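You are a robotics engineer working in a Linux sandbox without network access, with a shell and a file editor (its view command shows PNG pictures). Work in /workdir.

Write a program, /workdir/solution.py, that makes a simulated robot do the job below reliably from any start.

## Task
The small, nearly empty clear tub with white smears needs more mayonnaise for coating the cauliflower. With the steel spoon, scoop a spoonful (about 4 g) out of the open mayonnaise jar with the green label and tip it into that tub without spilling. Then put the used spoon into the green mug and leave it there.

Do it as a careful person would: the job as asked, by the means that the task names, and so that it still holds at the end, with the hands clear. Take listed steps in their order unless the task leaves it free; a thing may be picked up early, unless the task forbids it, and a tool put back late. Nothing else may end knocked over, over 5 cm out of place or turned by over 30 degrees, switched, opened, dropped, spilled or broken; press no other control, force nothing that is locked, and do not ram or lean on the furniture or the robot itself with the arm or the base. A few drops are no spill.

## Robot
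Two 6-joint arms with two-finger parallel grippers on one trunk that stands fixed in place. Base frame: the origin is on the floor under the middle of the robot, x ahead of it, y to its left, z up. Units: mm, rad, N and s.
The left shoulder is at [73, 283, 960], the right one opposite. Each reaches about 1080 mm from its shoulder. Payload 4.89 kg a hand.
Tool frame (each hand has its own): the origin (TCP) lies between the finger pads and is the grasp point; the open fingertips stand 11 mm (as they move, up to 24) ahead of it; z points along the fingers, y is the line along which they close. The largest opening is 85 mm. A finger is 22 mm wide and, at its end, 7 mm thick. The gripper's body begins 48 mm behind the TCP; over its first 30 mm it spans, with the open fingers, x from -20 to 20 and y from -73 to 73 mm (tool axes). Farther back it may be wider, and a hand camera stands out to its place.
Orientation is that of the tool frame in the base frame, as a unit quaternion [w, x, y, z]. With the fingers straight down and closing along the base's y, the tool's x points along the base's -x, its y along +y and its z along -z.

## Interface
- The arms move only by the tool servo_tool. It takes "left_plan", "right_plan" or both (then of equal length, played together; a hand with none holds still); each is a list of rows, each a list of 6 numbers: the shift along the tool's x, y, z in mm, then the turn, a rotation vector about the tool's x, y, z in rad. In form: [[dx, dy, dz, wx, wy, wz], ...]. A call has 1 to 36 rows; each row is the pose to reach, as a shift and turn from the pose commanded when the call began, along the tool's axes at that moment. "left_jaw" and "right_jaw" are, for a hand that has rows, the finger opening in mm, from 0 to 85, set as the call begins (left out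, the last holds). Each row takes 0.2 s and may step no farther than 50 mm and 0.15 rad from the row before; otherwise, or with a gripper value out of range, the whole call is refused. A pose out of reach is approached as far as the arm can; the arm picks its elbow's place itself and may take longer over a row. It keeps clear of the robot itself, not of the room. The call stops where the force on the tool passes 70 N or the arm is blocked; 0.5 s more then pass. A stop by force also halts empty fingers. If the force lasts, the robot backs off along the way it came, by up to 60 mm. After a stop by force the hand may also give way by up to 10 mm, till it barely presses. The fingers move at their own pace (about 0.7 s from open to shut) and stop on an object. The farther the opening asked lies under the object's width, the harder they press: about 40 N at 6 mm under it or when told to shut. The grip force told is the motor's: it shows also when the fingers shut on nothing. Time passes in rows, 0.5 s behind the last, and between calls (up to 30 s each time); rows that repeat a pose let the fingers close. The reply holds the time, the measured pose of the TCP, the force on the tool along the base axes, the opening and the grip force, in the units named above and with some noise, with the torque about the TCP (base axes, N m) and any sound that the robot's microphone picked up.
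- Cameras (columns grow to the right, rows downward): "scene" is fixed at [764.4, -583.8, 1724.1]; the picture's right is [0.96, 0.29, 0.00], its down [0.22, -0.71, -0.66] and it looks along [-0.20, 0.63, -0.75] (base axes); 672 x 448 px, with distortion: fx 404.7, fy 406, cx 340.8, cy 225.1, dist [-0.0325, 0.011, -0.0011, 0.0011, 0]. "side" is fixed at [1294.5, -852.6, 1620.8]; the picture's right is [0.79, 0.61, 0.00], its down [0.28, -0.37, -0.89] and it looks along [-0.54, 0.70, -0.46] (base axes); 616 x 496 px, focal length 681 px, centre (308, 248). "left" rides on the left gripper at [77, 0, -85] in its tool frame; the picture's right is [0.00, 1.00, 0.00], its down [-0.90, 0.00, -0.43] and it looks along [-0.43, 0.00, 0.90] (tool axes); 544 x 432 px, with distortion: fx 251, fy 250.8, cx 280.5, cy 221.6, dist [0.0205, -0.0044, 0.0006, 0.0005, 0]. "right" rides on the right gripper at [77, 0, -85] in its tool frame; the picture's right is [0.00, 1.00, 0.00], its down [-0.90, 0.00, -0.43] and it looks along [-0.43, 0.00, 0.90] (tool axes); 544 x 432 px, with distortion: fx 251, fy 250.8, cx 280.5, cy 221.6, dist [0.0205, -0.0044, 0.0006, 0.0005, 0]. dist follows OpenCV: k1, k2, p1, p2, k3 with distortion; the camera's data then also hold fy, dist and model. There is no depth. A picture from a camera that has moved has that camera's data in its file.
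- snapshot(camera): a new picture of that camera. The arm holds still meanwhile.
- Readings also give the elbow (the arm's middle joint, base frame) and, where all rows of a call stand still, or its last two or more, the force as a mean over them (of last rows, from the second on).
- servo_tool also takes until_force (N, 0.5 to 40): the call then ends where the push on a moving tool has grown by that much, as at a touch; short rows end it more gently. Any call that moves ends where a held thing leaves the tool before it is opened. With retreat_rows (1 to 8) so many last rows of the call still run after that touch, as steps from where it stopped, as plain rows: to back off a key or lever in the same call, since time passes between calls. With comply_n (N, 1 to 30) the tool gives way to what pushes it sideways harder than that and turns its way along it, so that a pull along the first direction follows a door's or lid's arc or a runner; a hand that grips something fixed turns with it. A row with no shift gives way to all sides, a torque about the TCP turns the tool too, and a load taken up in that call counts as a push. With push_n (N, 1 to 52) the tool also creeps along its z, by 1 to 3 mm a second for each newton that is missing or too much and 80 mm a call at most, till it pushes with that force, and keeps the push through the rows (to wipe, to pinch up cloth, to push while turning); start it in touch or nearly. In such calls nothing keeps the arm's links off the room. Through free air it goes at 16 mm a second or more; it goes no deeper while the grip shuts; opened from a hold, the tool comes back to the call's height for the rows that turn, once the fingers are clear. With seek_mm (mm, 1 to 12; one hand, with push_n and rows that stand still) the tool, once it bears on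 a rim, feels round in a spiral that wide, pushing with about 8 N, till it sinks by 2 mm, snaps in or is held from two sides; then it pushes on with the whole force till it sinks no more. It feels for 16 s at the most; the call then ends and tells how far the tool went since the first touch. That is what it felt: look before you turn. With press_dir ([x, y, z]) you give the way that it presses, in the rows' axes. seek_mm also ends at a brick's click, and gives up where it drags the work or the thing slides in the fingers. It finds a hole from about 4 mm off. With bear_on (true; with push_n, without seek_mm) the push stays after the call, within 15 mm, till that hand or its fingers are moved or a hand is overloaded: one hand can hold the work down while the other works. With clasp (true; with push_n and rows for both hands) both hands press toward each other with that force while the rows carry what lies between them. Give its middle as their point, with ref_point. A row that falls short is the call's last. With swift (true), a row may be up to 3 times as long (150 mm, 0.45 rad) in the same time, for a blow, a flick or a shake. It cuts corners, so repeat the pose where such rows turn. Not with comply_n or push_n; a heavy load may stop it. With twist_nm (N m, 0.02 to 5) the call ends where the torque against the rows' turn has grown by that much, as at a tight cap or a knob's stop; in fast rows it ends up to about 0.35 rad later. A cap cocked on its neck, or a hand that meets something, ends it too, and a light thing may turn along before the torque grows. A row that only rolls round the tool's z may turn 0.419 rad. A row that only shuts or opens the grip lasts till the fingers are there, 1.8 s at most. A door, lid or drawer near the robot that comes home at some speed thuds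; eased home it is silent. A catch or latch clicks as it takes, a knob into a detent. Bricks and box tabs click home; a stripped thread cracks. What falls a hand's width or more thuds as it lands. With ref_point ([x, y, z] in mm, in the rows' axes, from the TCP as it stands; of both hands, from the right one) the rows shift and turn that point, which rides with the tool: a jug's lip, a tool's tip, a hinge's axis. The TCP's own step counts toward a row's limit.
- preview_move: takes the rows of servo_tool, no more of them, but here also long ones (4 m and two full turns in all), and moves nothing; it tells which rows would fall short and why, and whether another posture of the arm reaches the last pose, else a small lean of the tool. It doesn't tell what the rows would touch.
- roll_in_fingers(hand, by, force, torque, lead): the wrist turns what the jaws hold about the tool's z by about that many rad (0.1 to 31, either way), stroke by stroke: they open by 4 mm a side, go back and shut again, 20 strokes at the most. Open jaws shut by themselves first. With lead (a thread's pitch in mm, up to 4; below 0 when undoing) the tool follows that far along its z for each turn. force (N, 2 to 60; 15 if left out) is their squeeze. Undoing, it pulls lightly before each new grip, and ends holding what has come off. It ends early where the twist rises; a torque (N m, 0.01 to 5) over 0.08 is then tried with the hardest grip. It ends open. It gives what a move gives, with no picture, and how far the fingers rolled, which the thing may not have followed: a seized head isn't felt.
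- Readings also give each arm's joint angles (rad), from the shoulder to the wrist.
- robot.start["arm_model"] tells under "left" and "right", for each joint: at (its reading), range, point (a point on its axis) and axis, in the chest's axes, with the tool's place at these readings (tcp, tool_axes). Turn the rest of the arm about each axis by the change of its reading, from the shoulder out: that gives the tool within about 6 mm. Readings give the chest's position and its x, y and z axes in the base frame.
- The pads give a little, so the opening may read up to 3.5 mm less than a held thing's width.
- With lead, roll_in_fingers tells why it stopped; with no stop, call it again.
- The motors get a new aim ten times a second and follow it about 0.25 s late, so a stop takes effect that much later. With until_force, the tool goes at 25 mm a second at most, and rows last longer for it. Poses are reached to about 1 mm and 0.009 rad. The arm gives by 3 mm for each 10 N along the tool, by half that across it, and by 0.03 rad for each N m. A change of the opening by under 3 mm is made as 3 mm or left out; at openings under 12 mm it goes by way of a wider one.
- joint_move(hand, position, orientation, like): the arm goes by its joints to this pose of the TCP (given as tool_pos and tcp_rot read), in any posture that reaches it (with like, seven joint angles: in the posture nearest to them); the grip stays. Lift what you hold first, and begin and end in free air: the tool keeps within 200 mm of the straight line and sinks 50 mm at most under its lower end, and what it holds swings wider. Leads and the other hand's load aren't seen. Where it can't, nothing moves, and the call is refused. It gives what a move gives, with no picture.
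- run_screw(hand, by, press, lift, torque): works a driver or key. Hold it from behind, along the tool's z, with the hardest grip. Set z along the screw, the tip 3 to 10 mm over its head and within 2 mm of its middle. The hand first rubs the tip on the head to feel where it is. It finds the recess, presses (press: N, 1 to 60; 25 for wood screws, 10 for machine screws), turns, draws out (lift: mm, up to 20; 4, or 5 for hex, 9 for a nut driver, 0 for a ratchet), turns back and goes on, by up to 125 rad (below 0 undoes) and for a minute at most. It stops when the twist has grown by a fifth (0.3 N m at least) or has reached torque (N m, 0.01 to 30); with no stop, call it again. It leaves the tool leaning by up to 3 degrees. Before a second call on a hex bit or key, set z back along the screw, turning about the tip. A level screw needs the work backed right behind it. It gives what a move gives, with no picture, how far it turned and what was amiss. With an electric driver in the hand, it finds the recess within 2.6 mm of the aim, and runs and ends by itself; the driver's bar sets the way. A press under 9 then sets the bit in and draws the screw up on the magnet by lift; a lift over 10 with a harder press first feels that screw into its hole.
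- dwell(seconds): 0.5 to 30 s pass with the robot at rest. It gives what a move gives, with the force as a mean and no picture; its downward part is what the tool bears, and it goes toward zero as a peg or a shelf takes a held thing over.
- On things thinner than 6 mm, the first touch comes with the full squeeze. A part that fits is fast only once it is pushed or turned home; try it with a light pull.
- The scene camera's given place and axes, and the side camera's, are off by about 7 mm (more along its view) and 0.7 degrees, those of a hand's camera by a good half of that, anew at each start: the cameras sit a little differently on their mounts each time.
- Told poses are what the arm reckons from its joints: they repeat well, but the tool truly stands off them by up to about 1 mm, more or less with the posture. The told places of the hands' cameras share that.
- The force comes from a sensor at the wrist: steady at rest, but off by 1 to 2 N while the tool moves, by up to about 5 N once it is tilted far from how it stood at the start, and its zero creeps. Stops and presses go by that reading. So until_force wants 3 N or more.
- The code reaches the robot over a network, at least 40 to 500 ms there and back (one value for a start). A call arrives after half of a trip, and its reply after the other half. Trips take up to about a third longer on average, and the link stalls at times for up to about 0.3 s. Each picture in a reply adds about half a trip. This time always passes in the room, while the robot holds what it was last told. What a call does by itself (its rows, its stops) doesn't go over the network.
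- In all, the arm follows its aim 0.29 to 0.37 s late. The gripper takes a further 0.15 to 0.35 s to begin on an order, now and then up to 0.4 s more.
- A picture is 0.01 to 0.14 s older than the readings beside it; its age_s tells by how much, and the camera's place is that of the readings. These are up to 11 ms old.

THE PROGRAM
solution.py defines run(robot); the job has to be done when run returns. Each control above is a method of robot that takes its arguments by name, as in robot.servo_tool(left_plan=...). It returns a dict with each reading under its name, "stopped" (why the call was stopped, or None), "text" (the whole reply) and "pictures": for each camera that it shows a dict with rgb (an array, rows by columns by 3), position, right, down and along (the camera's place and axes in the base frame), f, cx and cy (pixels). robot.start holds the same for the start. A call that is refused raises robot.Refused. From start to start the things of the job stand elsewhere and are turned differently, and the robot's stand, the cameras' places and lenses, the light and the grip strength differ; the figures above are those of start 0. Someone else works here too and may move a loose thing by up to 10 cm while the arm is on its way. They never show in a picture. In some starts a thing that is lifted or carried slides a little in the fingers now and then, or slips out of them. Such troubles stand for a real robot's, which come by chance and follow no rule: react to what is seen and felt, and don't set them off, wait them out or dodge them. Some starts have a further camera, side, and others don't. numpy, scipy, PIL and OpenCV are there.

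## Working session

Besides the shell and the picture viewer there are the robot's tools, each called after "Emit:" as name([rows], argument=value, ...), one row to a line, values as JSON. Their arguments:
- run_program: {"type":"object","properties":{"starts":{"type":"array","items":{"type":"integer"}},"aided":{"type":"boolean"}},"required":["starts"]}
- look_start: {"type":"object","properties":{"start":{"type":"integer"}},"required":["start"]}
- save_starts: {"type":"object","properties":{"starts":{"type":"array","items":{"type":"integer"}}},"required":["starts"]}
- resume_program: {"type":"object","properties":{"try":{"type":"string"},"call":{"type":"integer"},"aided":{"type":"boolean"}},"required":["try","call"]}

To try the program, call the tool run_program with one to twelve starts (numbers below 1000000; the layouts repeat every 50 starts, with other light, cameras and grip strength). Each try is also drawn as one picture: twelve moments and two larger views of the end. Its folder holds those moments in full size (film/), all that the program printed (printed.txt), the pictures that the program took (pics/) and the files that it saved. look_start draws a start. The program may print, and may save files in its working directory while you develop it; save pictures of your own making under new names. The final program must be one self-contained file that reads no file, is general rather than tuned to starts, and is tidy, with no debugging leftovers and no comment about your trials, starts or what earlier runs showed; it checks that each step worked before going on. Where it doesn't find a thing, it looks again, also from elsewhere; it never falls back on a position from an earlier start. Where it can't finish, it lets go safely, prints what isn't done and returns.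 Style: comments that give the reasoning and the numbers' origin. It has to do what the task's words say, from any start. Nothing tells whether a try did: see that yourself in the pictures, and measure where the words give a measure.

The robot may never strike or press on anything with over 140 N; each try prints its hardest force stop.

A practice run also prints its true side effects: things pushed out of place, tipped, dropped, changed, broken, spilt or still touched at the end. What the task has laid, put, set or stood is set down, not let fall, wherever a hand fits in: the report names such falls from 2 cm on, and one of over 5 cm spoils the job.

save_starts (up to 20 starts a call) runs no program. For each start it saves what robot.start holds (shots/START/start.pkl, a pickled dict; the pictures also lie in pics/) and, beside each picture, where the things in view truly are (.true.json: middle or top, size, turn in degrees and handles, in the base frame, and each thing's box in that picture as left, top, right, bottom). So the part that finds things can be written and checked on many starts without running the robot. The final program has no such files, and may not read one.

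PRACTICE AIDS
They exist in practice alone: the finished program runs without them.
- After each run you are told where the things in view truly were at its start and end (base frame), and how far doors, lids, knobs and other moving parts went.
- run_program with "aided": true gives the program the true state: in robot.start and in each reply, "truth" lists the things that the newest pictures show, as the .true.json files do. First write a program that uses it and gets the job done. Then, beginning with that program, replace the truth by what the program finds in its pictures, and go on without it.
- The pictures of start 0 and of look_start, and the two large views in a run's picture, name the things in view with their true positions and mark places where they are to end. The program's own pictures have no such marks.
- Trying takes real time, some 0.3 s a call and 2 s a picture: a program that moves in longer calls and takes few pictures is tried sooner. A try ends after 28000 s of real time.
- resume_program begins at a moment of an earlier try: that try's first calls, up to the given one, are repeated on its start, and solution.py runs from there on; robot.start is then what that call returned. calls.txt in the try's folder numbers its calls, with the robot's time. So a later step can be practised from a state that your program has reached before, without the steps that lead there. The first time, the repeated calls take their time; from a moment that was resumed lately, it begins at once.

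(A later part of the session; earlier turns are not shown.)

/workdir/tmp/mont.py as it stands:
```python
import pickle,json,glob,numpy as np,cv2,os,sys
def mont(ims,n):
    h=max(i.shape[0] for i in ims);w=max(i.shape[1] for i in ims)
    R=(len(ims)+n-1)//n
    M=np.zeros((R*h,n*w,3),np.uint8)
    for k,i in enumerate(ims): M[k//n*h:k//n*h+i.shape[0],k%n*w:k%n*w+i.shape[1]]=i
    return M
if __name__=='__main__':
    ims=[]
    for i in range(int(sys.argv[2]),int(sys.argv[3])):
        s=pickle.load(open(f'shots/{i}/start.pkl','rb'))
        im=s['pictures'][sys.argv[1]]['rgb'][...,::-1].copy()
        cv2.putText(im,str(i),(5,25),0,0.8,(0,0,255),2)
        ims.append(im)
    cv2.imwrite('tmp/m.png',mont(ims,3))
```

View /workdir/tmp/m.png

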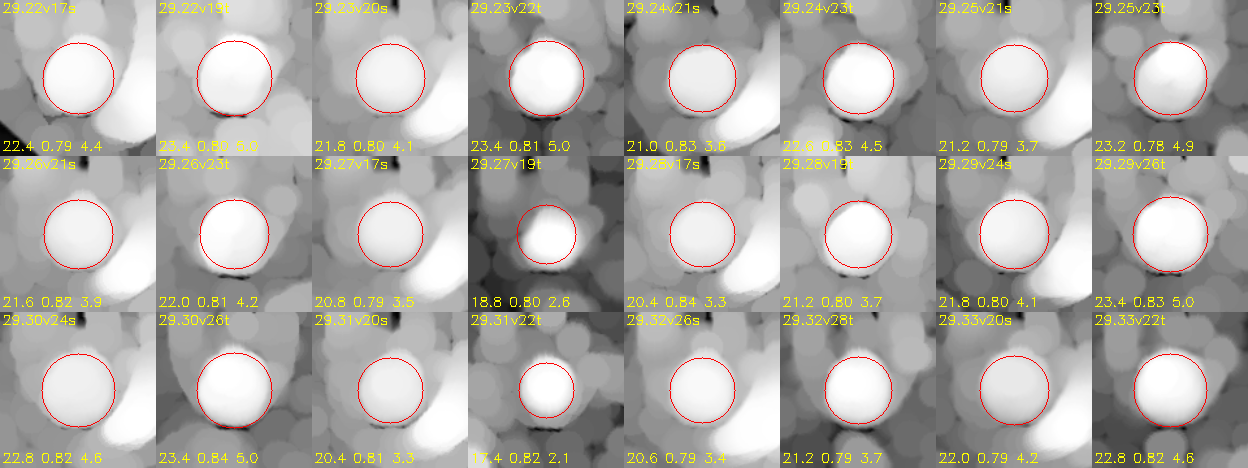

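```bash
cd /workdir && ls runs/029_start27 runs/029_start27/film runs/029_start27/pics | head -90; cat dev.py | head -60
```

```text
runs/029_start27:
calls.txt
diag.txt
film
film.png
pics
printed.txt
solution.py
v01_survey_right.pkl
v02_survey_right.pkl
v03_survey_right.pkl
v04_survey_right.pkl
v05_survey_right.pkl
v06_survey_left.pkl
v07_survey_left.pkl
v08_survey_left.pkl
v09_survey_left.pkl
v10_survey_left.pkl
v11_pickup_left.pkl
v12_pickup_left.pkl
v13_handover-measurepinch_left.pkl
v14_handover-measurepinch_right.pkl
v15_scoop-viewbowl_left.pkl
v16_dig-stillthere_right.pkl
v17_scoop-viewbowl_left.pkl
v18_tipout-stillthere_right.pkl
v19_tipout-viewbowl_left.pkl
v20_tipout-stillthere_right.pkl
v21_tipout-viewbowl_left.pkl
v22_putinmug-stillthere_right.pkl
v23_putinmug-standsinmug_right.pkl

runs/029_start27/film:
00_0s.png
01_13s.png
02_31s.png
03_61s.png
04_75s.png
05_90s.png
06_109s.png
07_122s.png
08_142s.png
09_163s.png
10_202s.png
11_216s.png

runs/029_start27/pics:
000_left.json
000_left.png
000_right.json
000_right.png
000_scene.json
000_scene.png
000_side.json
000_side.png
003_right.json
003_right.png
006_right.json
006_right.png
008_right.json
008_right.png
011_right.json
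011_right.png
013_right.json
013_right.png
016_left.json
016_left.png
018_left.json
018_left.png
021_left.json
021_left.png
023_left.json
023_left.png
026_left.json
026_left.png
032_left.json
032_left.png
034_left.json
034_left.png
048_left.json
048_left.png
049_right.json
049_right.png
065_left.json
065_left.png
069_right.json
069_right.png
074_left.json
074_left.png
081_right.json
import pickle,glob,sys,time,types,os
sys.path.insert(0,'/workdir/tmp')
from mont import mont
exec(''.join(open('/workdir/src/'+f).read() for f in ['a_motion.py','b_spoon.py','c_view.py']+(['c_fit.py'] if os.path.exists('/workdir/src/c_fit.py') else [])))
np.set_printoptions(precision=1,suppress=True,linewidth=200)
AREA=grid((460,1000),(-620,720),1.5)
def load(f,mounts=None):
    d=pickle.load(open(f,'rb'));side=d['side']
    op=d.get('opening',{'survey':85,'close':85,'pick130':28,'pick24':28,'lifted':7,'shown':7 if side=='left' else 40,'given':28 if side=='left' else 3}.get(d['tag'],85 if side=='left' else 3))
    v=View(d['pic'],types.SimpleNamespace(side=side,pose=d[side],opening=op),mounts[side] if mounts else np.eye(4));v.d=d;v.f=f;v.rgb=d['pic']['rgb'];return v
def views(run,pat,mounts=None): return [load(f,mounts) for f in sorted(glob.glob(run+'/v*_'+pat+'*.pkl'))]
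def mounts_of(run):
    f=run+'/mounts.pk'
    if not os.path.exists(f):
        src=run
        if not glob.glob(run+'/v*survey*'): src=[r for r in sorted(glob.glob('runs/*_'+run.split('_')[-1])) if glob.glob(r+'/v*survey*')][-1]
        pickle.dump(calibrate(views(src,'survey'),AREA),open(f,'wb'))
    return pickle.load(open(f,'rb'))
def distinct():
    R={}
    for r in sorted(glob.glob('runs/*')):
        if len(glob.glob(r+'/v*survey*'))>=10: R.setdefault(r.split('start')[1],r)
    return list(R.values())
def show(ims,n,f='tmp/m.png'): cv2.imwrite(f,mont([np.ascontiguousarray(i) for i in ims],n))
def g8(a,lo,hi): return cv2.cvtColor(np.clip((a-lo)/(hi-lo)*255,0,255).astype(np.uint8),cv2.COLOR_GRAY2BGR)
NAMES={'jar':'vegan mayonnaise jar','tub':'mayonnaise tub','mug':'mug','spoon':'spoon'}
def true_place(v,n):
    t=v.d['known'][NAMES[n]];c=np.array(t['centre'],float);c[2]=900
    if n=='mug': c-=18.5*level(rad(t['yaw']))
    return c
def true_lying(v):
    t=v.d['known']['spoon'];return pose(np.r_[t['centre'][:2],900],rad(t['yaw']))
def diff(A,B):
    r=row_to(A,B);return np.r_[r[:3],np.degrees(r[3:])]
def overlay(v,outl,T,sc=3,pad=15,size=None):
    p=v.project(apply(T,outl[:,0]));im=cv2.resize(v.rgb[...,::-1],None,fx=sc,fy=sc,interpolation=cv2.INTER_CUBIC)
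    for q,s in zip(p,v.shows(apply(T,outl[:,0]))): cv2.circle(im,tuple(np.round((q+.5)*sc-.5).astype(int)),1,(0,0,255) if s else (255,0,0),-1)
    lo=np.clip((p.min(0)-pad)*sc,0,None).astype(int);hi=((p.max(0)+pad)*sc).astype(int)
    im=im[lo[1]:hi[1],lo[0]:hi[0]]
    if size and im.size:
        k=size/max(im.shape[:2]);im=cv2.resize(im,None,fx=k,fy=k,interpolation=cv2.INTER_AREA if k<1 else cv2.INTER_LINEAR)
    return im if im.size else np.zeros((5,5,3),np.uint8)
def allruns(tag): return [r for r in sorted(glob.glob('runs/*')) if glob.glob(r+'/v*_'+tag+'*.pkl')]
```

View /workdir/runs/029_start27/film.png

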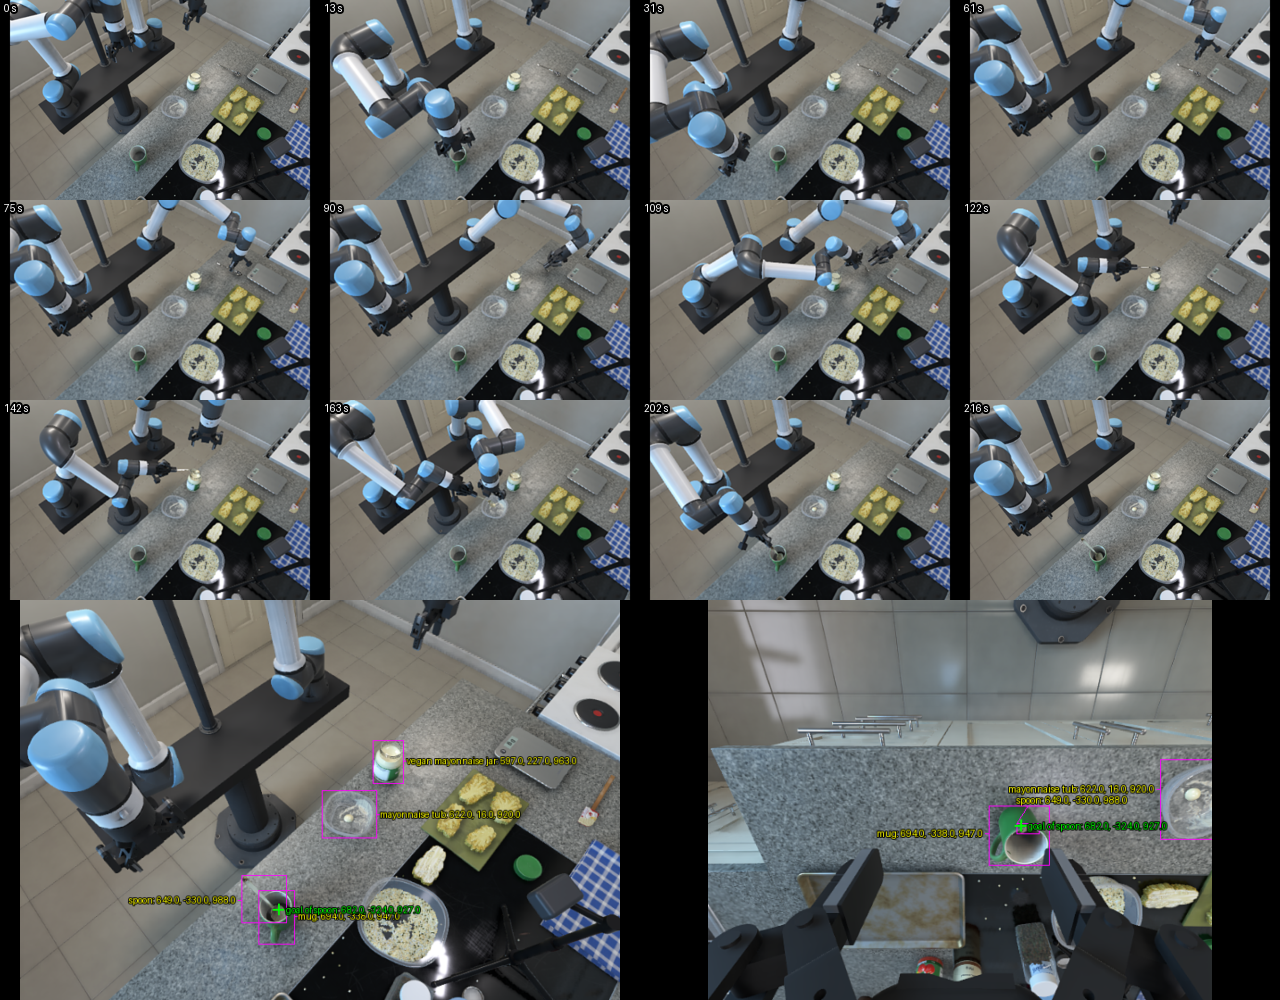

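```bash
cd /workdir && cat runs/029_start27/printed.txt | head; tail -5 runs/029_start27/calls.txt | cut -c1-200; ls runs/029_start27/pics | tail -14; python -c "
from PIL import Image;print(Image.open('runs/029_start27/film/11_216s.png').size)"; cat runs/029_start27/pics/000_scene.json; cat tmp/mont.py
```

```text
g3.5 g2.6 81 206.1 s servo_tool
82 208.8 s servo_tool
83 212.9 s servo_tool
84 213.2 s snapshot
85 215.9 s servo_tool
074_left.json
074_left.png
081_right.json
081_right.png
083_left.json
083_left.png
086_right.json
086_right.png
093_left.json
093_left.png
100_right.json
100_right.png
108_right.json
108_right.png
(640, 400)
{"position": [937.2, -419.6, 1865.6], "right": [0.7218, 0.6921, 0.0], "down": [0.5913, -0.6167, -0.5196], "along": [-0.3596, 0.375, -0.8544], "f": 406.4, "cx": 340.8, "cy": 225.1, "fy": 407.7, "dist": [-0.0325, 0.011, -0.0011, 0.0011, 0], "model": "radial", "age_s": 0.089}import pickle,json,glob,numpy as np,cv2,os,sys
def mont(ims,n):
    h=max(i.shape[0] for i in ims);w=max(i.shape[1] for i in ims)
    R=(len(ims)+n-1)//n
    M=np.zeros((R*h,n*w,3),np.uint8)
    for k,i in enumerate(ims): M[k//n*h:k//n*h+i.shape[0],k%n*w:k%n*w+i.shape[1]]=i
    return M
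if __name__=='__main__':
    ims=[]
    for i in range(int(sys.argv[2]),int(sys.argv[3])):
        s=pickle.load(open(f'shots/{i}/start.pkl','rb'))
        im=s['pictures'][sys.argv[1]]['rgb'][...,::-1].copy()
        cv2.putText(im,str(i),(5,25),0,0.8,(0,0,255),2)
        ims.append(im)
    cv2.imwrite('tmp/m.png',mont(ims,3))
```

```bash
cd /workdir && cat > endcheck.py <<'E'
import sys,glob,cv2,numpy as np,json
sys.path.insert(0,'tmp')
from mont import mont
ims=[]
for r in sys.argv[1:]:
    last=lambda side: sorted(glob.glob(r+'/pics/*_%s.png'%side),key=lambda f:int(f.split('/')[-1].split('_')[0]))[-1]
    L=cv2.imread(last('left'))[60:400,110:450];R=cv2.imread(last('right'))[70:370,130:430]
    F=cv2.imread(sorted(glob.glob(r+'/film/*.png'))[-1])[90:390,190:490]
    row=np.hstack([cv2.resize(i,(220,220),interpolation=cv2.INTER_AREA) for i in (L,R,F)])
    cv2.putText(row,r.split('/')[1],(3,14),0,.5,(0,255,255),1);ims.append(row)
cv2.imwrite('tmp/m.png',mont(ims,2))
E
python endcheck.py runs/029_*
```

```text
(no output)
```

View /workdir/tmp/m.png

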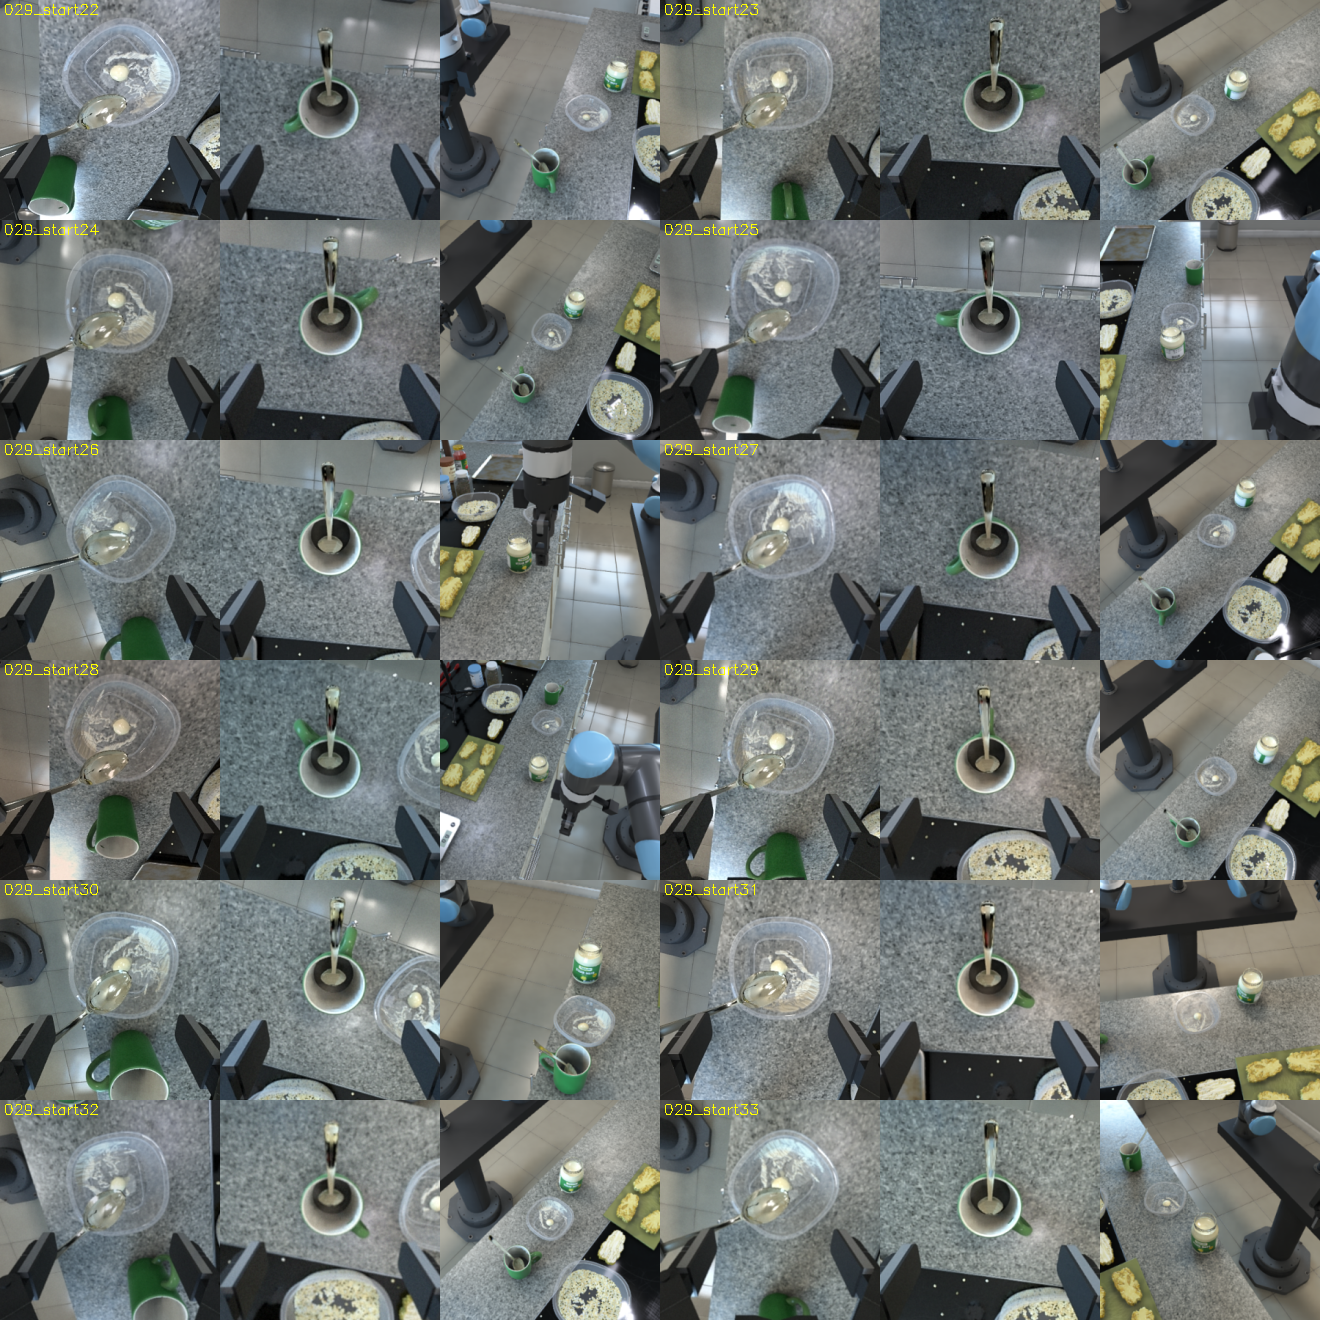

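Emit:
run_program(starts=[34,35,36,37,38,39,15,100,101,102,103,104], aided=true)

```text
start 34: the program ran to its end; ended at 208 s after 85 calls; force stops 0; side effects: none; picture: runs/030_start34/film.png
truly, at the start (base frame, mm): spoon middle [724.0, 510.0, 909.0], turned -73.0 degrees; vegan mayonnaise jar middle [724.0, 163.0, 963.0], turned -70.0 degrees; mayonnaise tub middle [775.0, -218.0, 920.0], turned 76.0 degrees; mug middle [796.0, -416.0, 947.0], turned -56.0 degrees
truly, at the end (base frame, mm): spoon middle [753.0, -402.0, 988.0], turned 1.0 degrees; vegan mayonnaise jar middle [724.0, 163.0, 963.0], turned -70.0 degrees; mayonnaise tub middle [775.0, -218.0, 920.0], turned 76.0 degrees; mug middle [796.0, -416.0, 947.0], turned -56.0 degrees
truly, parts that move: kitchen scale tare button slides from 0 (shut) to 2 (open) mm: -0 at the start, -0 to -0 on the way, -0 at the end; top left drawer unit drawer slides from 0 (shut) to 475 (open) mm: 0 at the start, 0 to 0 on the way, 0 at the end; second left drawer unit drawer slides from 0 (shut) to 475 (open) mm: 0 at the start, 0 to 0 on the way, 0 at the end; cooker oven dial turns from 0 (shut) to 260 (open) degrees: 0 at the start, 0 to 0 on the way, 0 at the end
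g3.5 g2.8

start 35: the program ran to its end; ended at 245 s after 98 calls; force stops 0; side effects: none; picture: runs/030_start35/film.png
truly, at the start (base frame, mm): spoon middle [748.0, 454.0, 909.0], turned 168.0 degrees; vegan mayonnaise jar middle [753.0, 254.0, 963.0], turned -25.0 degrees; mayonnaise tub middle [707.0, 50.0, 920.0], turned -97.0 degrees; mug middle [737.0, -267.0, 947.0], turned -154.0 degrees
truly, at the end (base frame, mm): spoon middle [720.0, -267.0, 988.0], turned 12.0 degrees; vegan mayonnaise jar middle [753.0, 254.0, 963.0], turned -25.0 degrees; mayonnaise tub middle [707.0, 50.0, 920.0], turned -97.0 degrees; mug middle [737.0, -267.0, 947.0], turned -154.0 degrees
truly, parts that move: kitchen scale tare button slides from 0 (shut) to 2 (open) mm: -0 at the start, -0 to -0 on the way, -0 at the end; top left drawer unit drawer slides from 0 (shut) to 475 (open) mm: 0 at the start, 0 to 0 on the way, 0 at the end; second left drawer unit drawer slides from 0 (shut) to 475 (open) mm: 0 at the start, 0 to 0 on the way, 0 at the end
g5.5 g4.6 g5.0

start 36: the program ran to its end; ended at 394 s after 142 calls; force stops 0; side effects: none; picture: runs/030_start36/film.png
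truly, at the start (base frame, mm): spoon middle [740.0, 332.0, 909.0], turned -49.0 degrees; vegan mayonnaise jar middle [728.0, 95.0, 963.0], turned 103.0 degrees; mayonnaise tub middle [736.0, -61.0, 920.0], turned 170.0 degrees; mug middle [808.0, -409.0, 947.0], turned -90.0 degrees
truly, at the end (base frame, mm): spoon middle [775.0, -392.0, 988.0], turned 2.0 degrees; vegan mayonnaise jar middle [728.0, 95.0, 963.0], turned 103.0 degrees; mayonnaise tub middle [736.0, -61.0, 920.0], turned 170.0 degrees; mug middle [808.0, -409.0, 947.0], turned -90.0 degrees
truly, parts that move: kitchen scale tare button slides from 0 (shut) to 2 (open) mm: -0 at the start, -0 to -0 on the way, -0 at the end; top left drawer unit drawer slides from 0 (shut) to 475 (open) mm: 0 at the start, 0 to 0 on the way, 0 at the end; second left drawer unit drawer slides from 0 (shut) to 475 (open) mm: 0 at the start, 0 to 0 on the way, 0 at the end; third left drawer unit drawer slides from 0 (shut) to 475 (open) mm: 0 at the start, 0 to 0 on the way, 0 at the end
Taking the spoon again: the spoon is not where it was.
Taking the spoon again: the spoon slipped out of the left hand.
g5.7 g2.2 g3.8 g4.1

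start 37: the program ran to its end; ended at 195 s after 84 calls; force stops 0; side effects: none; picture: runs/030_start37/film.png
truly, at the start (base frame, mm): spoon middle [642.0, 510.0, 909.0], turned -111.0 degrees; vegan mayonnaise jar middle [641.0, 250.0, 963.0], turned 29.0 degrees; mayonnaise tub middle [640.0, 44.0, 920.0], turned -117.0 degrees; mug middle [696.0, -157.0, 947.0], turned -126.0 degrees
truly, at the end (base frame, mm): spoon middle [676.0, -154.0, 988.0], turned 22.0 degrees; vegan mayonnaise jar middle [641.0, 250.0, 963.0], turned 29.0 degrees; mayonnaise tub middle [640.0, 44.0, 920.0], turned -117.0 degrees; mug middle [696.0, -157.0, 947.0], turned -126.0 degrees
truly, parts that move: kitchen scale tare button slides from 0 (shut) to 2 (open) mm: -0 at the start, -0 to -0 on the way, -0 at the end; top left drawer unit drawer slides from 0 (shut) to 475 (open) mm: 0 at the start, 0 to 0 on the way, 0 at the end; cooker oven dial turns from 0 (shut) to 260 (open) degrees: 0 at the start, 0 to 0 on the way, 0 at the end
g3.7 g3.9

start 38: the program ran to its end; ended at 229 s after 96 calls; force stops 0; side effects: none; picture: runs/030_start38/film.png
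truly, at the start (base frame, mm): spoon middle [766.0, 441.0, 909.0], turned 154.0 degrees; vegan mayonnaise jar middle [789.0, 144.0, 963.0], turned 152.0 degrees; mayonnaise tub middle [707.0, -97.0, 920.0], turned -131.0 degrees; mug middle [713.0, -316.0, 947.0], turned 38.0 degrees
truly, at the end (base frame, mm): spoon middle [673.0, -331.0, 982.0], turned 8.0 degrees; vegan mayonnaise jar middle [789.0, 144.0, 963.0], turned 152.0 degrees; mayonnaise tub middle [707.0, -97.0, 920.0], turned -131.0 degrees; mug middle [713.0, -316.0, 947.0], turned 38.0 degrees
truly, parts that move: kitchen scale tare button slides from 0 (shut) to 2 (open) mm: -0 at the start, -0 to -0 on the way, -0 at the end; top left drawer unit drawer slides from 0 (shut) to 475 (open) mm: 0 at the start, 0 to 0 on the way, 0 at the end; second left drawer unit drawer slides from 0 (shut) to 475 (open) mm: 0 at the start, 0 to 0 on the way, 0 at the end; cooker oven dial turns from 0 (shut) to 260 (open) degrees: 0 at the start, 0 to 0 on the way, 0 at the end
Taking the spoon again: the spoon is not where it was.
g3.6 g4.6

start 39: the program ran to its end; ended at 293 s after 110 calls; force stops 0; side effects: none; picture: runs/030_start39/film.png
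truly, at the start (base frame, mm): spoon middle [672.0, 439.0, 909.0], turned 134.0 degrees; vegan mayonnaise jar middle [781.0, 149.0, 963.0], turned 16.0 degrees; mayonnaise tub middle [703.0, -108.0, 920.0], turned 34.0 degrees; mug middle [693.0, -376.0, 947.0], turned 53.0 degrees
truly, at the end (base frame, mm): spoon middle [647.0, -392.0, 989.0], turned 1.0 degrees; vegan mayonnaise jar middle [781.0, 149.0, 963.0], turned 16.0 degrees; mayonnaise tub middle [703.0, -108.0, 920.0], turned 34.0 degrees; mug middle [693.0, -376.0, 947.0], turned 53.0 degrees
truly, parts that move: kitchen scale tare button slides from 0 (shut) to 2 (open) mm: -0 at the start, -0 to -0 on the way, -0 at the end; top left drawer unit drawer slides from 0 (shut) to 475 (open) mm: 0 at the start, 0 to 0 on the way, 0 at the end; second left drawer unit drawer slides from 0 (shut) to 475 (open) mm: 0 at the start, 0 to 0 on the way, 0 at the end; cooker oven dial turns from 0 (shut) to 260 (open) degrees: 0 at the start, 0 to 0 on the way, 0 at the end; cooker front right knob turns from 180 (shut) to 0 (open) degrees: 180 at the start, 180 to 180 on the way, 180 at the end
Taking the spoon again: the spoon is not where it was.
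g4.8 g3.3 g4.1

start 15: the program ran to its end; ended at 536 s after 184 calls; force stops 0; side effects: none; picture: runs/030_start15/film.png
truly, at the start (base frame, mm): spoon middle [788.0, 276.0, 909.0], turned 124.0 degrees; vegan mayonnaise jar middle [799.0, 65.0, 963.0], turned 156.0 degrees; mayonnaise tub middle [713.0, -137.0, 920.0], turned 82.0 degrees; mug middle [703.0, -327.0, 947.0], turned 15.0 degrees
truly, at the end (base frame, mm): spoon middle [653.0, -336.0, 988.0], turned 11.0 degrees; vegan mayonnaise jar middle [799.0, 65.0, 963.0], turned 156.0 degrees; mayonnaise tub middle [713.0, -137.0, 920.0], turned 82.0 degrees; mug middle [703.0, -327.0, 947.0], turned 15.0 degrees
truly, parts that move: kitchen scale tare button slides from 0 (shut) to 2 (open) mm: -0 at the start, -0 to -0 on the way, -0 at the end; top left drawer unit drawer slides from 0 (shut) to 475 (open) mm: 0 at the start, 0 to 0 on the way, 0 at the end; second left drawer unit drawer slides from 0 (shut) to 475 (open) mm: 0 at the start, 0 to 0 on the way, 0 at the end
g2.8 g5.5 g2.5 g5.4 g3.0 g3.2 g6.9 g3.4 g4.3

start 100: the program ran to its end; ended at 243 s after 99 calls; force stops 0; side effects: none; picture: runs/030_start100/film.png
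truly, at the start (base frame, mm): spoon middle [715.0, 528.0, 909.0], turned 10.0 degrees; vegan mayonnaise jar middle [673.0, 177.0, 963.0], turned -27.0 degrees; mayonnaise tub middle [704.0, -28.0, 920.0], turned 104.0 degrees; mug middle [769.0, -250.0, 947.0], turned 22.0 degrees
truly, at the end (base frame, mm): spoon middle [719.0, -262.0, 988.0], turned 12.0 degrees; vegan mayonnaise jar middle [673.0, 177.0, 963.0], turned -27.0 degrees; mayonnaise tub middle [704.0, -28.0, 920.0], turned 104.0 degrees; mug middle [769.0, -250.0, 947.0], turned 22.0 degrees
truly, parts that move: kitchen scale tare button slides from 0 (shut) to 2 (open) mm: -0 at the start, -0 to -0 on the way, -0 at the end; top left drawer unit drawer slides from 0 (shut) to 475 (open) mm: 0 at the start, 0 to 0 on the way, 0 at the end; second left drawer unit drawer slides from 0 (shut) to 475 (open) mm: 0 at the start, 0 to 0 on the way, 0 at the end; cooker oven dial turns from 0 (shut) to 260 (open) degrees: 0 at the start, 0 to 0 on the way, 0 at the end
g5.4 g3.6 g4.2

start 101: the program ran to its end; ended at 272 s after 112 calls; force stops 0; side effects: none; picture: runs/030_start101/film.png
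truly, at the start (base frame, mm): spoon middle [750.0, 533.0, 909.0], turned 27.0 degrees; vegan mayonnaise jar middle [679.0, 182.0, 963.0], turned -55.0 degrees; mayonnaise tub middle [716.0, -35.0, 920.0], turned 88.0 degrees; mug middle [661.0, -267.0, 947.0], turned 150.0 degrees
truly, at the end (base frame, mm): spoon middle [643.0, -281.0, 988.0], turned 12.0 degrees; vegan mayonnaise jar middle [679.0, 182.0, 963.0], turned -55.0 degrees; mayonnaise tub middle [716.0, -35.0, 920.0], turned 88.0 degrees; mug middle [661.0, -267.0, 947.0], turned 150.0 degrees
truly, parts that move: kitchen scale tare button slides from 0 (shut) to 2 (open) mm: -0 at the start, -0 to -0 on the way, -0 at the end; top left drawer unit drawer slides from 0 (shut) to 475 (open) mm: 0 at the start, 0 to 0 on the way, 0 at the end; cooker oven dial turns from 0 (shut) to 260 (open) degrees: 0 at the start, 0 to 0 on the way, 0 at the end; second left drawer unit drawer slides from 0 (shut) to 475 (open) mm: 0 at the start, 0 to 0 on the way, 0 at the end; third left drawer unit drawer slides from 0 (shut) to 475 (open) mm: 0 at the start, 0 to 0 on the way, 0 at the end
g2.8 g2.9 g3.3 g4.3

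start 102: the program ran to its end; ended at 226 s after 104 calls; force stops 0; side effects: none; picture: runs/030_start102/film.png
truly, at the start (base frame, mm): spoon middle [692.0, 263.0, 909.0], turned -110.0 degrees; vegan mayonnaise jar middle [817.0, 130.0, 963.0], turned 169.0 degrees; mayonnaise tub middle [749.0, -145.0, 920.0], turned 144.0 degrees; mug middle [778.0, -346.0, 947.0], turned 152.0 degrees
truly, at the end (base frame, mm): spoon middle [761.0, -357.0, 988.0], turned 3.0 degrees; vegan mayonnaise jar middle [817.0, 130.0, 963.0], turned 169.0 degrees; mayonnaise tub middle [749.0, -145.0, 920.0], turned 144.0 degrees; mug middle [778.0, -346.0, 947.0], turned 152.0 degrees
truly, parts that move: kitchen scale tare button slides from 0 (shut) to 2 (open) mm: -0 at the start, -0 to -0 on the way, -0 at the end; top left drawer unit drawer slides from 0 (shut) to 475 (open) mm: 0 at the start, 0 to 0 on the way, 0 at the end; second left drawer unit drawer slides from 0 (shut) to 475 (open) mm: 0 at the start, 0 to 0 on the way, 0 at the end
g3.3 g4.2 Stopped: cannot find the mug again.

start 103: the program ran to its end; ended at 308 s after 125 calls; force stops 0; side effects: none; picture: runs/030_start103/film.png
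truly, at the start (base frame, mm): spoon middle [722.0, 441.0, 909.0], turned 177.0 degrees; vegan mayonnaise jar middle [636.0, 184.0, 963.0], turned -31.0 degrees; mayonnaise tub middle [692.0, -92.0, 920.0], turned 111.0 degrees; mug middle [741.0, -334.0, 947.0], turned -145.0 degrees
truly, at the end (base frame, mm): spoon middle [729.0, -327.0, 982.0], turned 7.0 degrees; vegan mayonnaise jar middle [636.0, 184.0, 963.0], turned -31.0 degrees; mayonnaise tub middle [692.0, -92.0, 920.0], turned 111.0 degrees; mug middle [741.0, -334.0, 947.0], turned -145.0 degrees
truly, parts that move: kitchen scale tare button slides from 0 (shut) to 2 (open) mm: -0 at the start, -0 to -0 on the way, -0 at the end; top left drawer unit drawer slides from 0 (shut) to 475 (open) mm: 0 at the start, 0 to 0 on the way, 0 at the end; second left drawer unit drawer slides from 0 (shut) to 475 (open) mm: 0 at the start, 0 to 0 on the way, 0 at the end; cooker oven dial turns from 0 (shut) to 260 (open) degrees: 0 at the start, 0 to 0 on the way, 0 at the end
Taking the spoon again: the spoon is not where it was.
Taking the spoon again: the spoon slipped out of the right hand.
g4.4 g4.9

start 104: the program ran to its end; ended at 443 s after 166 calls; force stops 0; side effects: none; picture: runs/030_start104/film.png
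truly, at the start (base frame, mm): spoon middle [665.0, 420.0, 909.0], turned -114.0 degrees; vegan mayonnaise jar middle [618.0, 187.0, 963.0], turned 152.0 degrees; mayonnaise tub middle [662.0, -32.0, 920.0], turned -149.0 degrees; mug middle [702.0, -283.0, 947.0], turned -73.0 degrees
truly, at the end (base frame, mm): spoon middle [663.0, -273.0, 989.0], turned 14.0 degrees; vegan mayonnaise jar middle [618.0, 187.0, 963.0], turned 152.0 degrees; mayonnaise tub middle [662.0, -32.0, 920.0], turned -149.0 degrees; mug middle [702.0, -283.0, 947.0], turned -73.0 degrees
truly, parts that move: kitchen scale tare button slides from 0 (shut) to 2 (open) mm: -0 at the start, -0 to -0 on the way, -0 at the end; top left drawer unit drawer slides from 0 (shut) to 475 (open) mm: 0 at the start, 0 to 0 on the way, 0 at the end; cooker oven dial turns from 0 (shut) to 260 (open) degrees: 0 at the start, 0 to 0 on the way, 0 at the end
Taking the spoon again: the spoon is not where it was.
g4.8 g5.4 g2.9 g2.9 g4.9 g3.3 g3.3
```

```bash
cd /workdir && echo 102; tail -32 runs/030_start102/diag.txt | cut -c1-190; echo 103; grep -v "fit " runs/030_start103/diag.txt | cut -c1-190 | head -60; cat runs/030_start103/calls.txt | sed -n 38,75p | tr '\n' ';'
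```

```text
102
  111    grams 0.0
  115 v16_dig-stillthere_right.pkl fit 192 0.38 [818.  129.4 900. ] [-0.4 -0.1  0.   0.   0.   0. ]
  124 dig 36 0.0 True
  126 v17_scoop-viewbowl_left.pkl best 108 0.45 [ 756.3   86.9 1062.3] [-3.   2.6 -0.3  0.5  0.2  2. ]
  126    disc 20.4 0.82
  126    grams 3.3
  138 v18_tipout-stillthere_right.pkl fit 96 0.38 [ 749.3 -145.8  900. ] [-0.2  0.1  0.   0.   0.   0.3]
  142 v19_tipout-viewbowl_left.pkl best 108 0.42 [ 671.6 -178.7 1012. ] [ 2.2 -2.1 -0.5  1.   0.3 -1.8]
  142    disc 22.0 0.78
  142    grams 4.2
  145 v20_tipout-stillthere_right.pkl fit 96 0.51 [ 748.9 -145.8  900. ] [-0.4  0.3  0.   0.   0.   0.6]
  164 v21_tipout-viewbowl_left.pkl best 108 0.38 [ 668.  -177.2 1014. ] [-1.3  0.5  0.1 -0.5 -0.1  2.1]
  164    disc 27.6 0.34
  164    grams 0.0
  177 v22_putinmug-stillthere_right.pkl fit 96 0.39 [ 793.5 -354.6  900. ] [-1.3  0.2  0.   0.   0.   0. ]
  180 v23_stillthere-findagain_right.pkl fit 96 0.52 [ 793.5 -354.9  900. ] [0.5 0.1 0.  0.  0.  0. ]
  187 v24_putinmug-stillthere_right.pkl fit 96 0.44 [ 794.  -354.7  900. ] [0.4 0.2 0.  0.  0.  0. ]
  189 v25_stillthere-findagain_right.pkl fit 96 0.47 [ 794.  -355.3  900. ] [-0.5 -0.3  0.   0.   0.   0. ]
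  189 v25_stillthere-findagain_right.pkl fit 96 0.22 [ 915.3 -477.4  900. ] [-0.7  3.6  0.   0.   0.   0. ]
  189 v25_stillthere-findagain_right.pkl fit 96 0.28 [ 776.7 -365.8  900. ] [4.7 1.2 0.  0.  0.  0. ]
  192 v26_stillthere-findagain_right.pkl fit 96 0.45 [ 794.  -355.2  900. ] [-0.5 -0.2  0.   0.   0.   0. ]
  192 v26_stillthere-findagain_right.pkl fit 96 0.34 [ 784.6 -365.7  900. ] [14.1 -3.2  0.   0.   0.   0. ]
  192 v26_stillthere-findagain_right.pkl fit 96 0.19 [ 917.5 -481.4  900. ] [-0.  -0.4  0.   0.   0.   0. ]
  194 v27_stillthere-findagain_right.pkl fit 96 0.45 [ 794.3 -355.4  900. ] [-0.2 -0.4  0.   0.   0.   0. ]
  194 v27_stillthere-findagain_right.pkl fit 96 0.35 [ 782.6 -364.8  900. ] [12.1 -2.3  0.   0.   0.   0. ]
  194 v27_stillthere-findagain_right.pkl fit 96 0.25 [ 752.3 -215.8  900. ] [1.3 1.2 0.  0.  0.  0. ]
  194 RAISE Trouble ('cannot find the mug again',) ['put_in_mug', 'still_there', 'find_again']
  203 v28_putinmug-stillthere_right.pkl fit 96 0.51 [ 794.  -354.6  900. ] [0.5 0.3 0.  0.  0.  0. ]
  209 stopped ['wind_up', 'put_in_mug', 'steer'] stopped in row 27 (right hand): the force on the tool changed by as much as was asked; the commanded pose now lies on the row's line, as far 
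  213 jaw right 40.0 -> 40.0 [ 0.4 -0.9 -1.1]
  220 v29_putinmug-standsinmug_right.pkl best 72 0.59 [ 756.6 -358.2  986.6] [-2.1  0.   8.5  0.1  5.1 -1. ]
  223 jaw right 40.0 -> 40.3 [-0.6  0.4  1.2]
103
   32 v10_survey_left.pkl best 148 0.39 [721.1 441.9 899.6] [-0.  -0.6 -0.4 -3.2 -0.2 -0.1]
   32 survey edge 577.0 875.5 {'mug': array([ 756.3, -324.1]), 'jar': array([635.9, 184. ]), 'tub': array([692.1, -92.1])} [721.1 441.9] 177
   56 v11_pickup_left.pkl best 148 0.51 [721.5 441.5 900.7] [ 0.1 -0.1  0.7 -0.7 -0.  -0. ]
   60 v12_pickup_left.pkl best 148 0.06 [717.4 444.1 899.7] [-0.  -0.4 -0.3 -2.5 -0.4 -0.2]
   60 RAISE SpoonLost ('the spoon is not where it was',) ['pick_up']
   64 jaw right 40.0 -> 40.5 [ 0.  -0.2 -0.1]
   66 jaw left 28.3 -> 28.3 [-0.3 -0.1  0.4]
   75 v14_findspoon_left.pkl best 148 0.42 [740.2 368.2 899.5] [-0.1  0.1 -0.5 -0.5  0.2  0. ]
   80 v15_pickup_left.pkl best 148 0.53 [738.3 371.4 901.4] [  2.5  -2.8   1.4 -14.6   0.3  -1.6]
   84 v16_pickup_left.pkl best 148 0.48 [741.6 366.4 901.3] [ 0.3  2.5  1.3 11.7  0.5  1.6]
   88 stopped ['pick_up'] stopped in row 12 (left hand): the force on the tool changed by as much as was asked; the commanded pose now lies on the row's line, as far along as the tool got [7
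   92 jaw left 0 -> 6.4 [ 0.1  0.1 -0.1]
   93 low_way 21
  103 offer [712.  400.  971.8] heading 57 pitch 48
  109 v18_handover-measurepinch_right.pkl best 148 0.21 [713.4 401.4 970.1] [ 2.4 -0.3 -0.5 -5.7 -6.6 -2.5]
  118 jaw right 0 -> 5.5 [-5.2 -0.5  0.2]
  120 jaw left 28.0 -> 28.1 [1.8 0.8 1.8]
  128 RAISE SpoonLost ('the spoon slipped out of the right hand',) ['hand_over']
  131 jaw right 40.0 -> 40.0 [-2.1  0.5  0.5]
  135 jaw left 28.1 -> 28.1 [ 0.   0.1 -0.4]
  148 v20_findspoon_left.pkl best 148 0.52 [700.6 362.6 901.9] [ -0.   -2.3   1.9 -14.5  -0.2  -0.3]
  159 v21_pickup_left.pkl best 148 0.47 [700.  363.2 900.5] [ -0.   -2.3   0.5 -12.5   0.1  -0.3]
  162 v22_pickup_left.pkl best 148 0.55 [700.1 362.8 900.9] [ -0.1  -2.    0.9 -15.9   0.9  -1.1]
  166 stopped ['pick_up'] stopped in row 12 (left hand): the force on the tool changed by as much as was asked; the commanded pose now lies on the row's line, as far along as the tool got [7
  170 jaw left 0 -> 6.4 [ 0.1  0.6 -0.2]
  172 low_way 2
  178 offer [682.  400.  971.8] heading 58 pitch 48
  184 v24_handover-measurepinch_right.pkl best 148 0.38 [677.  394.5 962.8] [  2.3   1.7 -11.   -5.8  -4.1  -2.9]
  193 jaw right 0 -> 3.7 [-2.7  0.2  0.7]
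  195 jaw left 28.0 -> 28.1 [0.6 2.8 1. ]
  215 v25_scoop-viewbowl_left.pkl best 108 0.52 [ 586.   133.2 1060.7] [ 1.6  0.5 -0.1  0.   0.   0. ]
  215    disc 20.4 0.04
  215    grams 0.0
  230 dig 46 0.0 True
  232 v27_scoop-viewbowl_left.pkl best 108 0.45 [ 585.3  131.6 1061.4] [-0.7  0.5 -0.1  1.2  0.  -0.3]
  232    disc 22.4 0.78
  232    grams 4.4
  250 v29_tipout-viewbowl_left.pkl best 108 0.45 [ 616.3 -132.4 1013.4] [ 0.1 -0.7  0.2 -0.  -0.1  0.6]
  250    disc 23.2 0.80
  250    grams 4.9
  273 v31_tipout-viewbowl_left.pkl best 108 0.42 [ 615.6 -132.6 1013.2] [ 0.1 -0.8  0.1  0.5 -0.1 -0.6]
  273    disc 25.8 0.15
  273    grams 0.0
  293 stopped ['put_in_mug', 'steer'] stopped in row 26 (right hand): the force on the tool changed by as much as was asked; the commanded pose now lies on the row's line, as far along as th
  298 jaw right 40.0 -> 40.0 [-0.4  0.7 -1.2]
  304 v33_putinmug-standsinmug_right.pkl best 72 0.65 [ 721.3 -326.   983.2] [ 1.9  2.9  8.4 10.7  3.4  0.5]
38 83.6 s servo_tool;39 83.9 s snapshot;40 88.0 s servo_tool;41 89.4 s servo_tool;42 91.9 s servo_tool;43 93.4 s servo_tool;44 99.3 s servo_tool;45 103.2 s servo_tool;46 109.0 s servo_tool;47 109.2 s snapshot;48 109.6 s snapshot;49 113.4 s servo_tool;50 115.5 s servo_tool;51 118.0 s servo_tool;52 120.4 s servo_tool;53 122.1 s servo_tool;54 126.9 s servo_tool;55 128.5 s servo_tool;56 131.0 s servo_tool;57 132.9 s servo_tool;58 134.8 s servo_tool;59 140.6 s servo_tool;60 144.3 s servo_tool;61 144.6 s snapshot;62 148.4 s servo_tool;63 148.8 s snapshot;64 157.3 s servo_tool;65 158.6 s servo_tool;66 158.9 s snapshot;67 161.9 s servo_tool;68 162.2 s snapshot;69 166.2 s servo_tool;70 167.5 s servo_tool;71 170.0 s servo_tool;72 171.6 s servo_tool;73 173.7 s servo_tool;74 177.9 s servo_tool;75 183.7 s servo_tool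;
```

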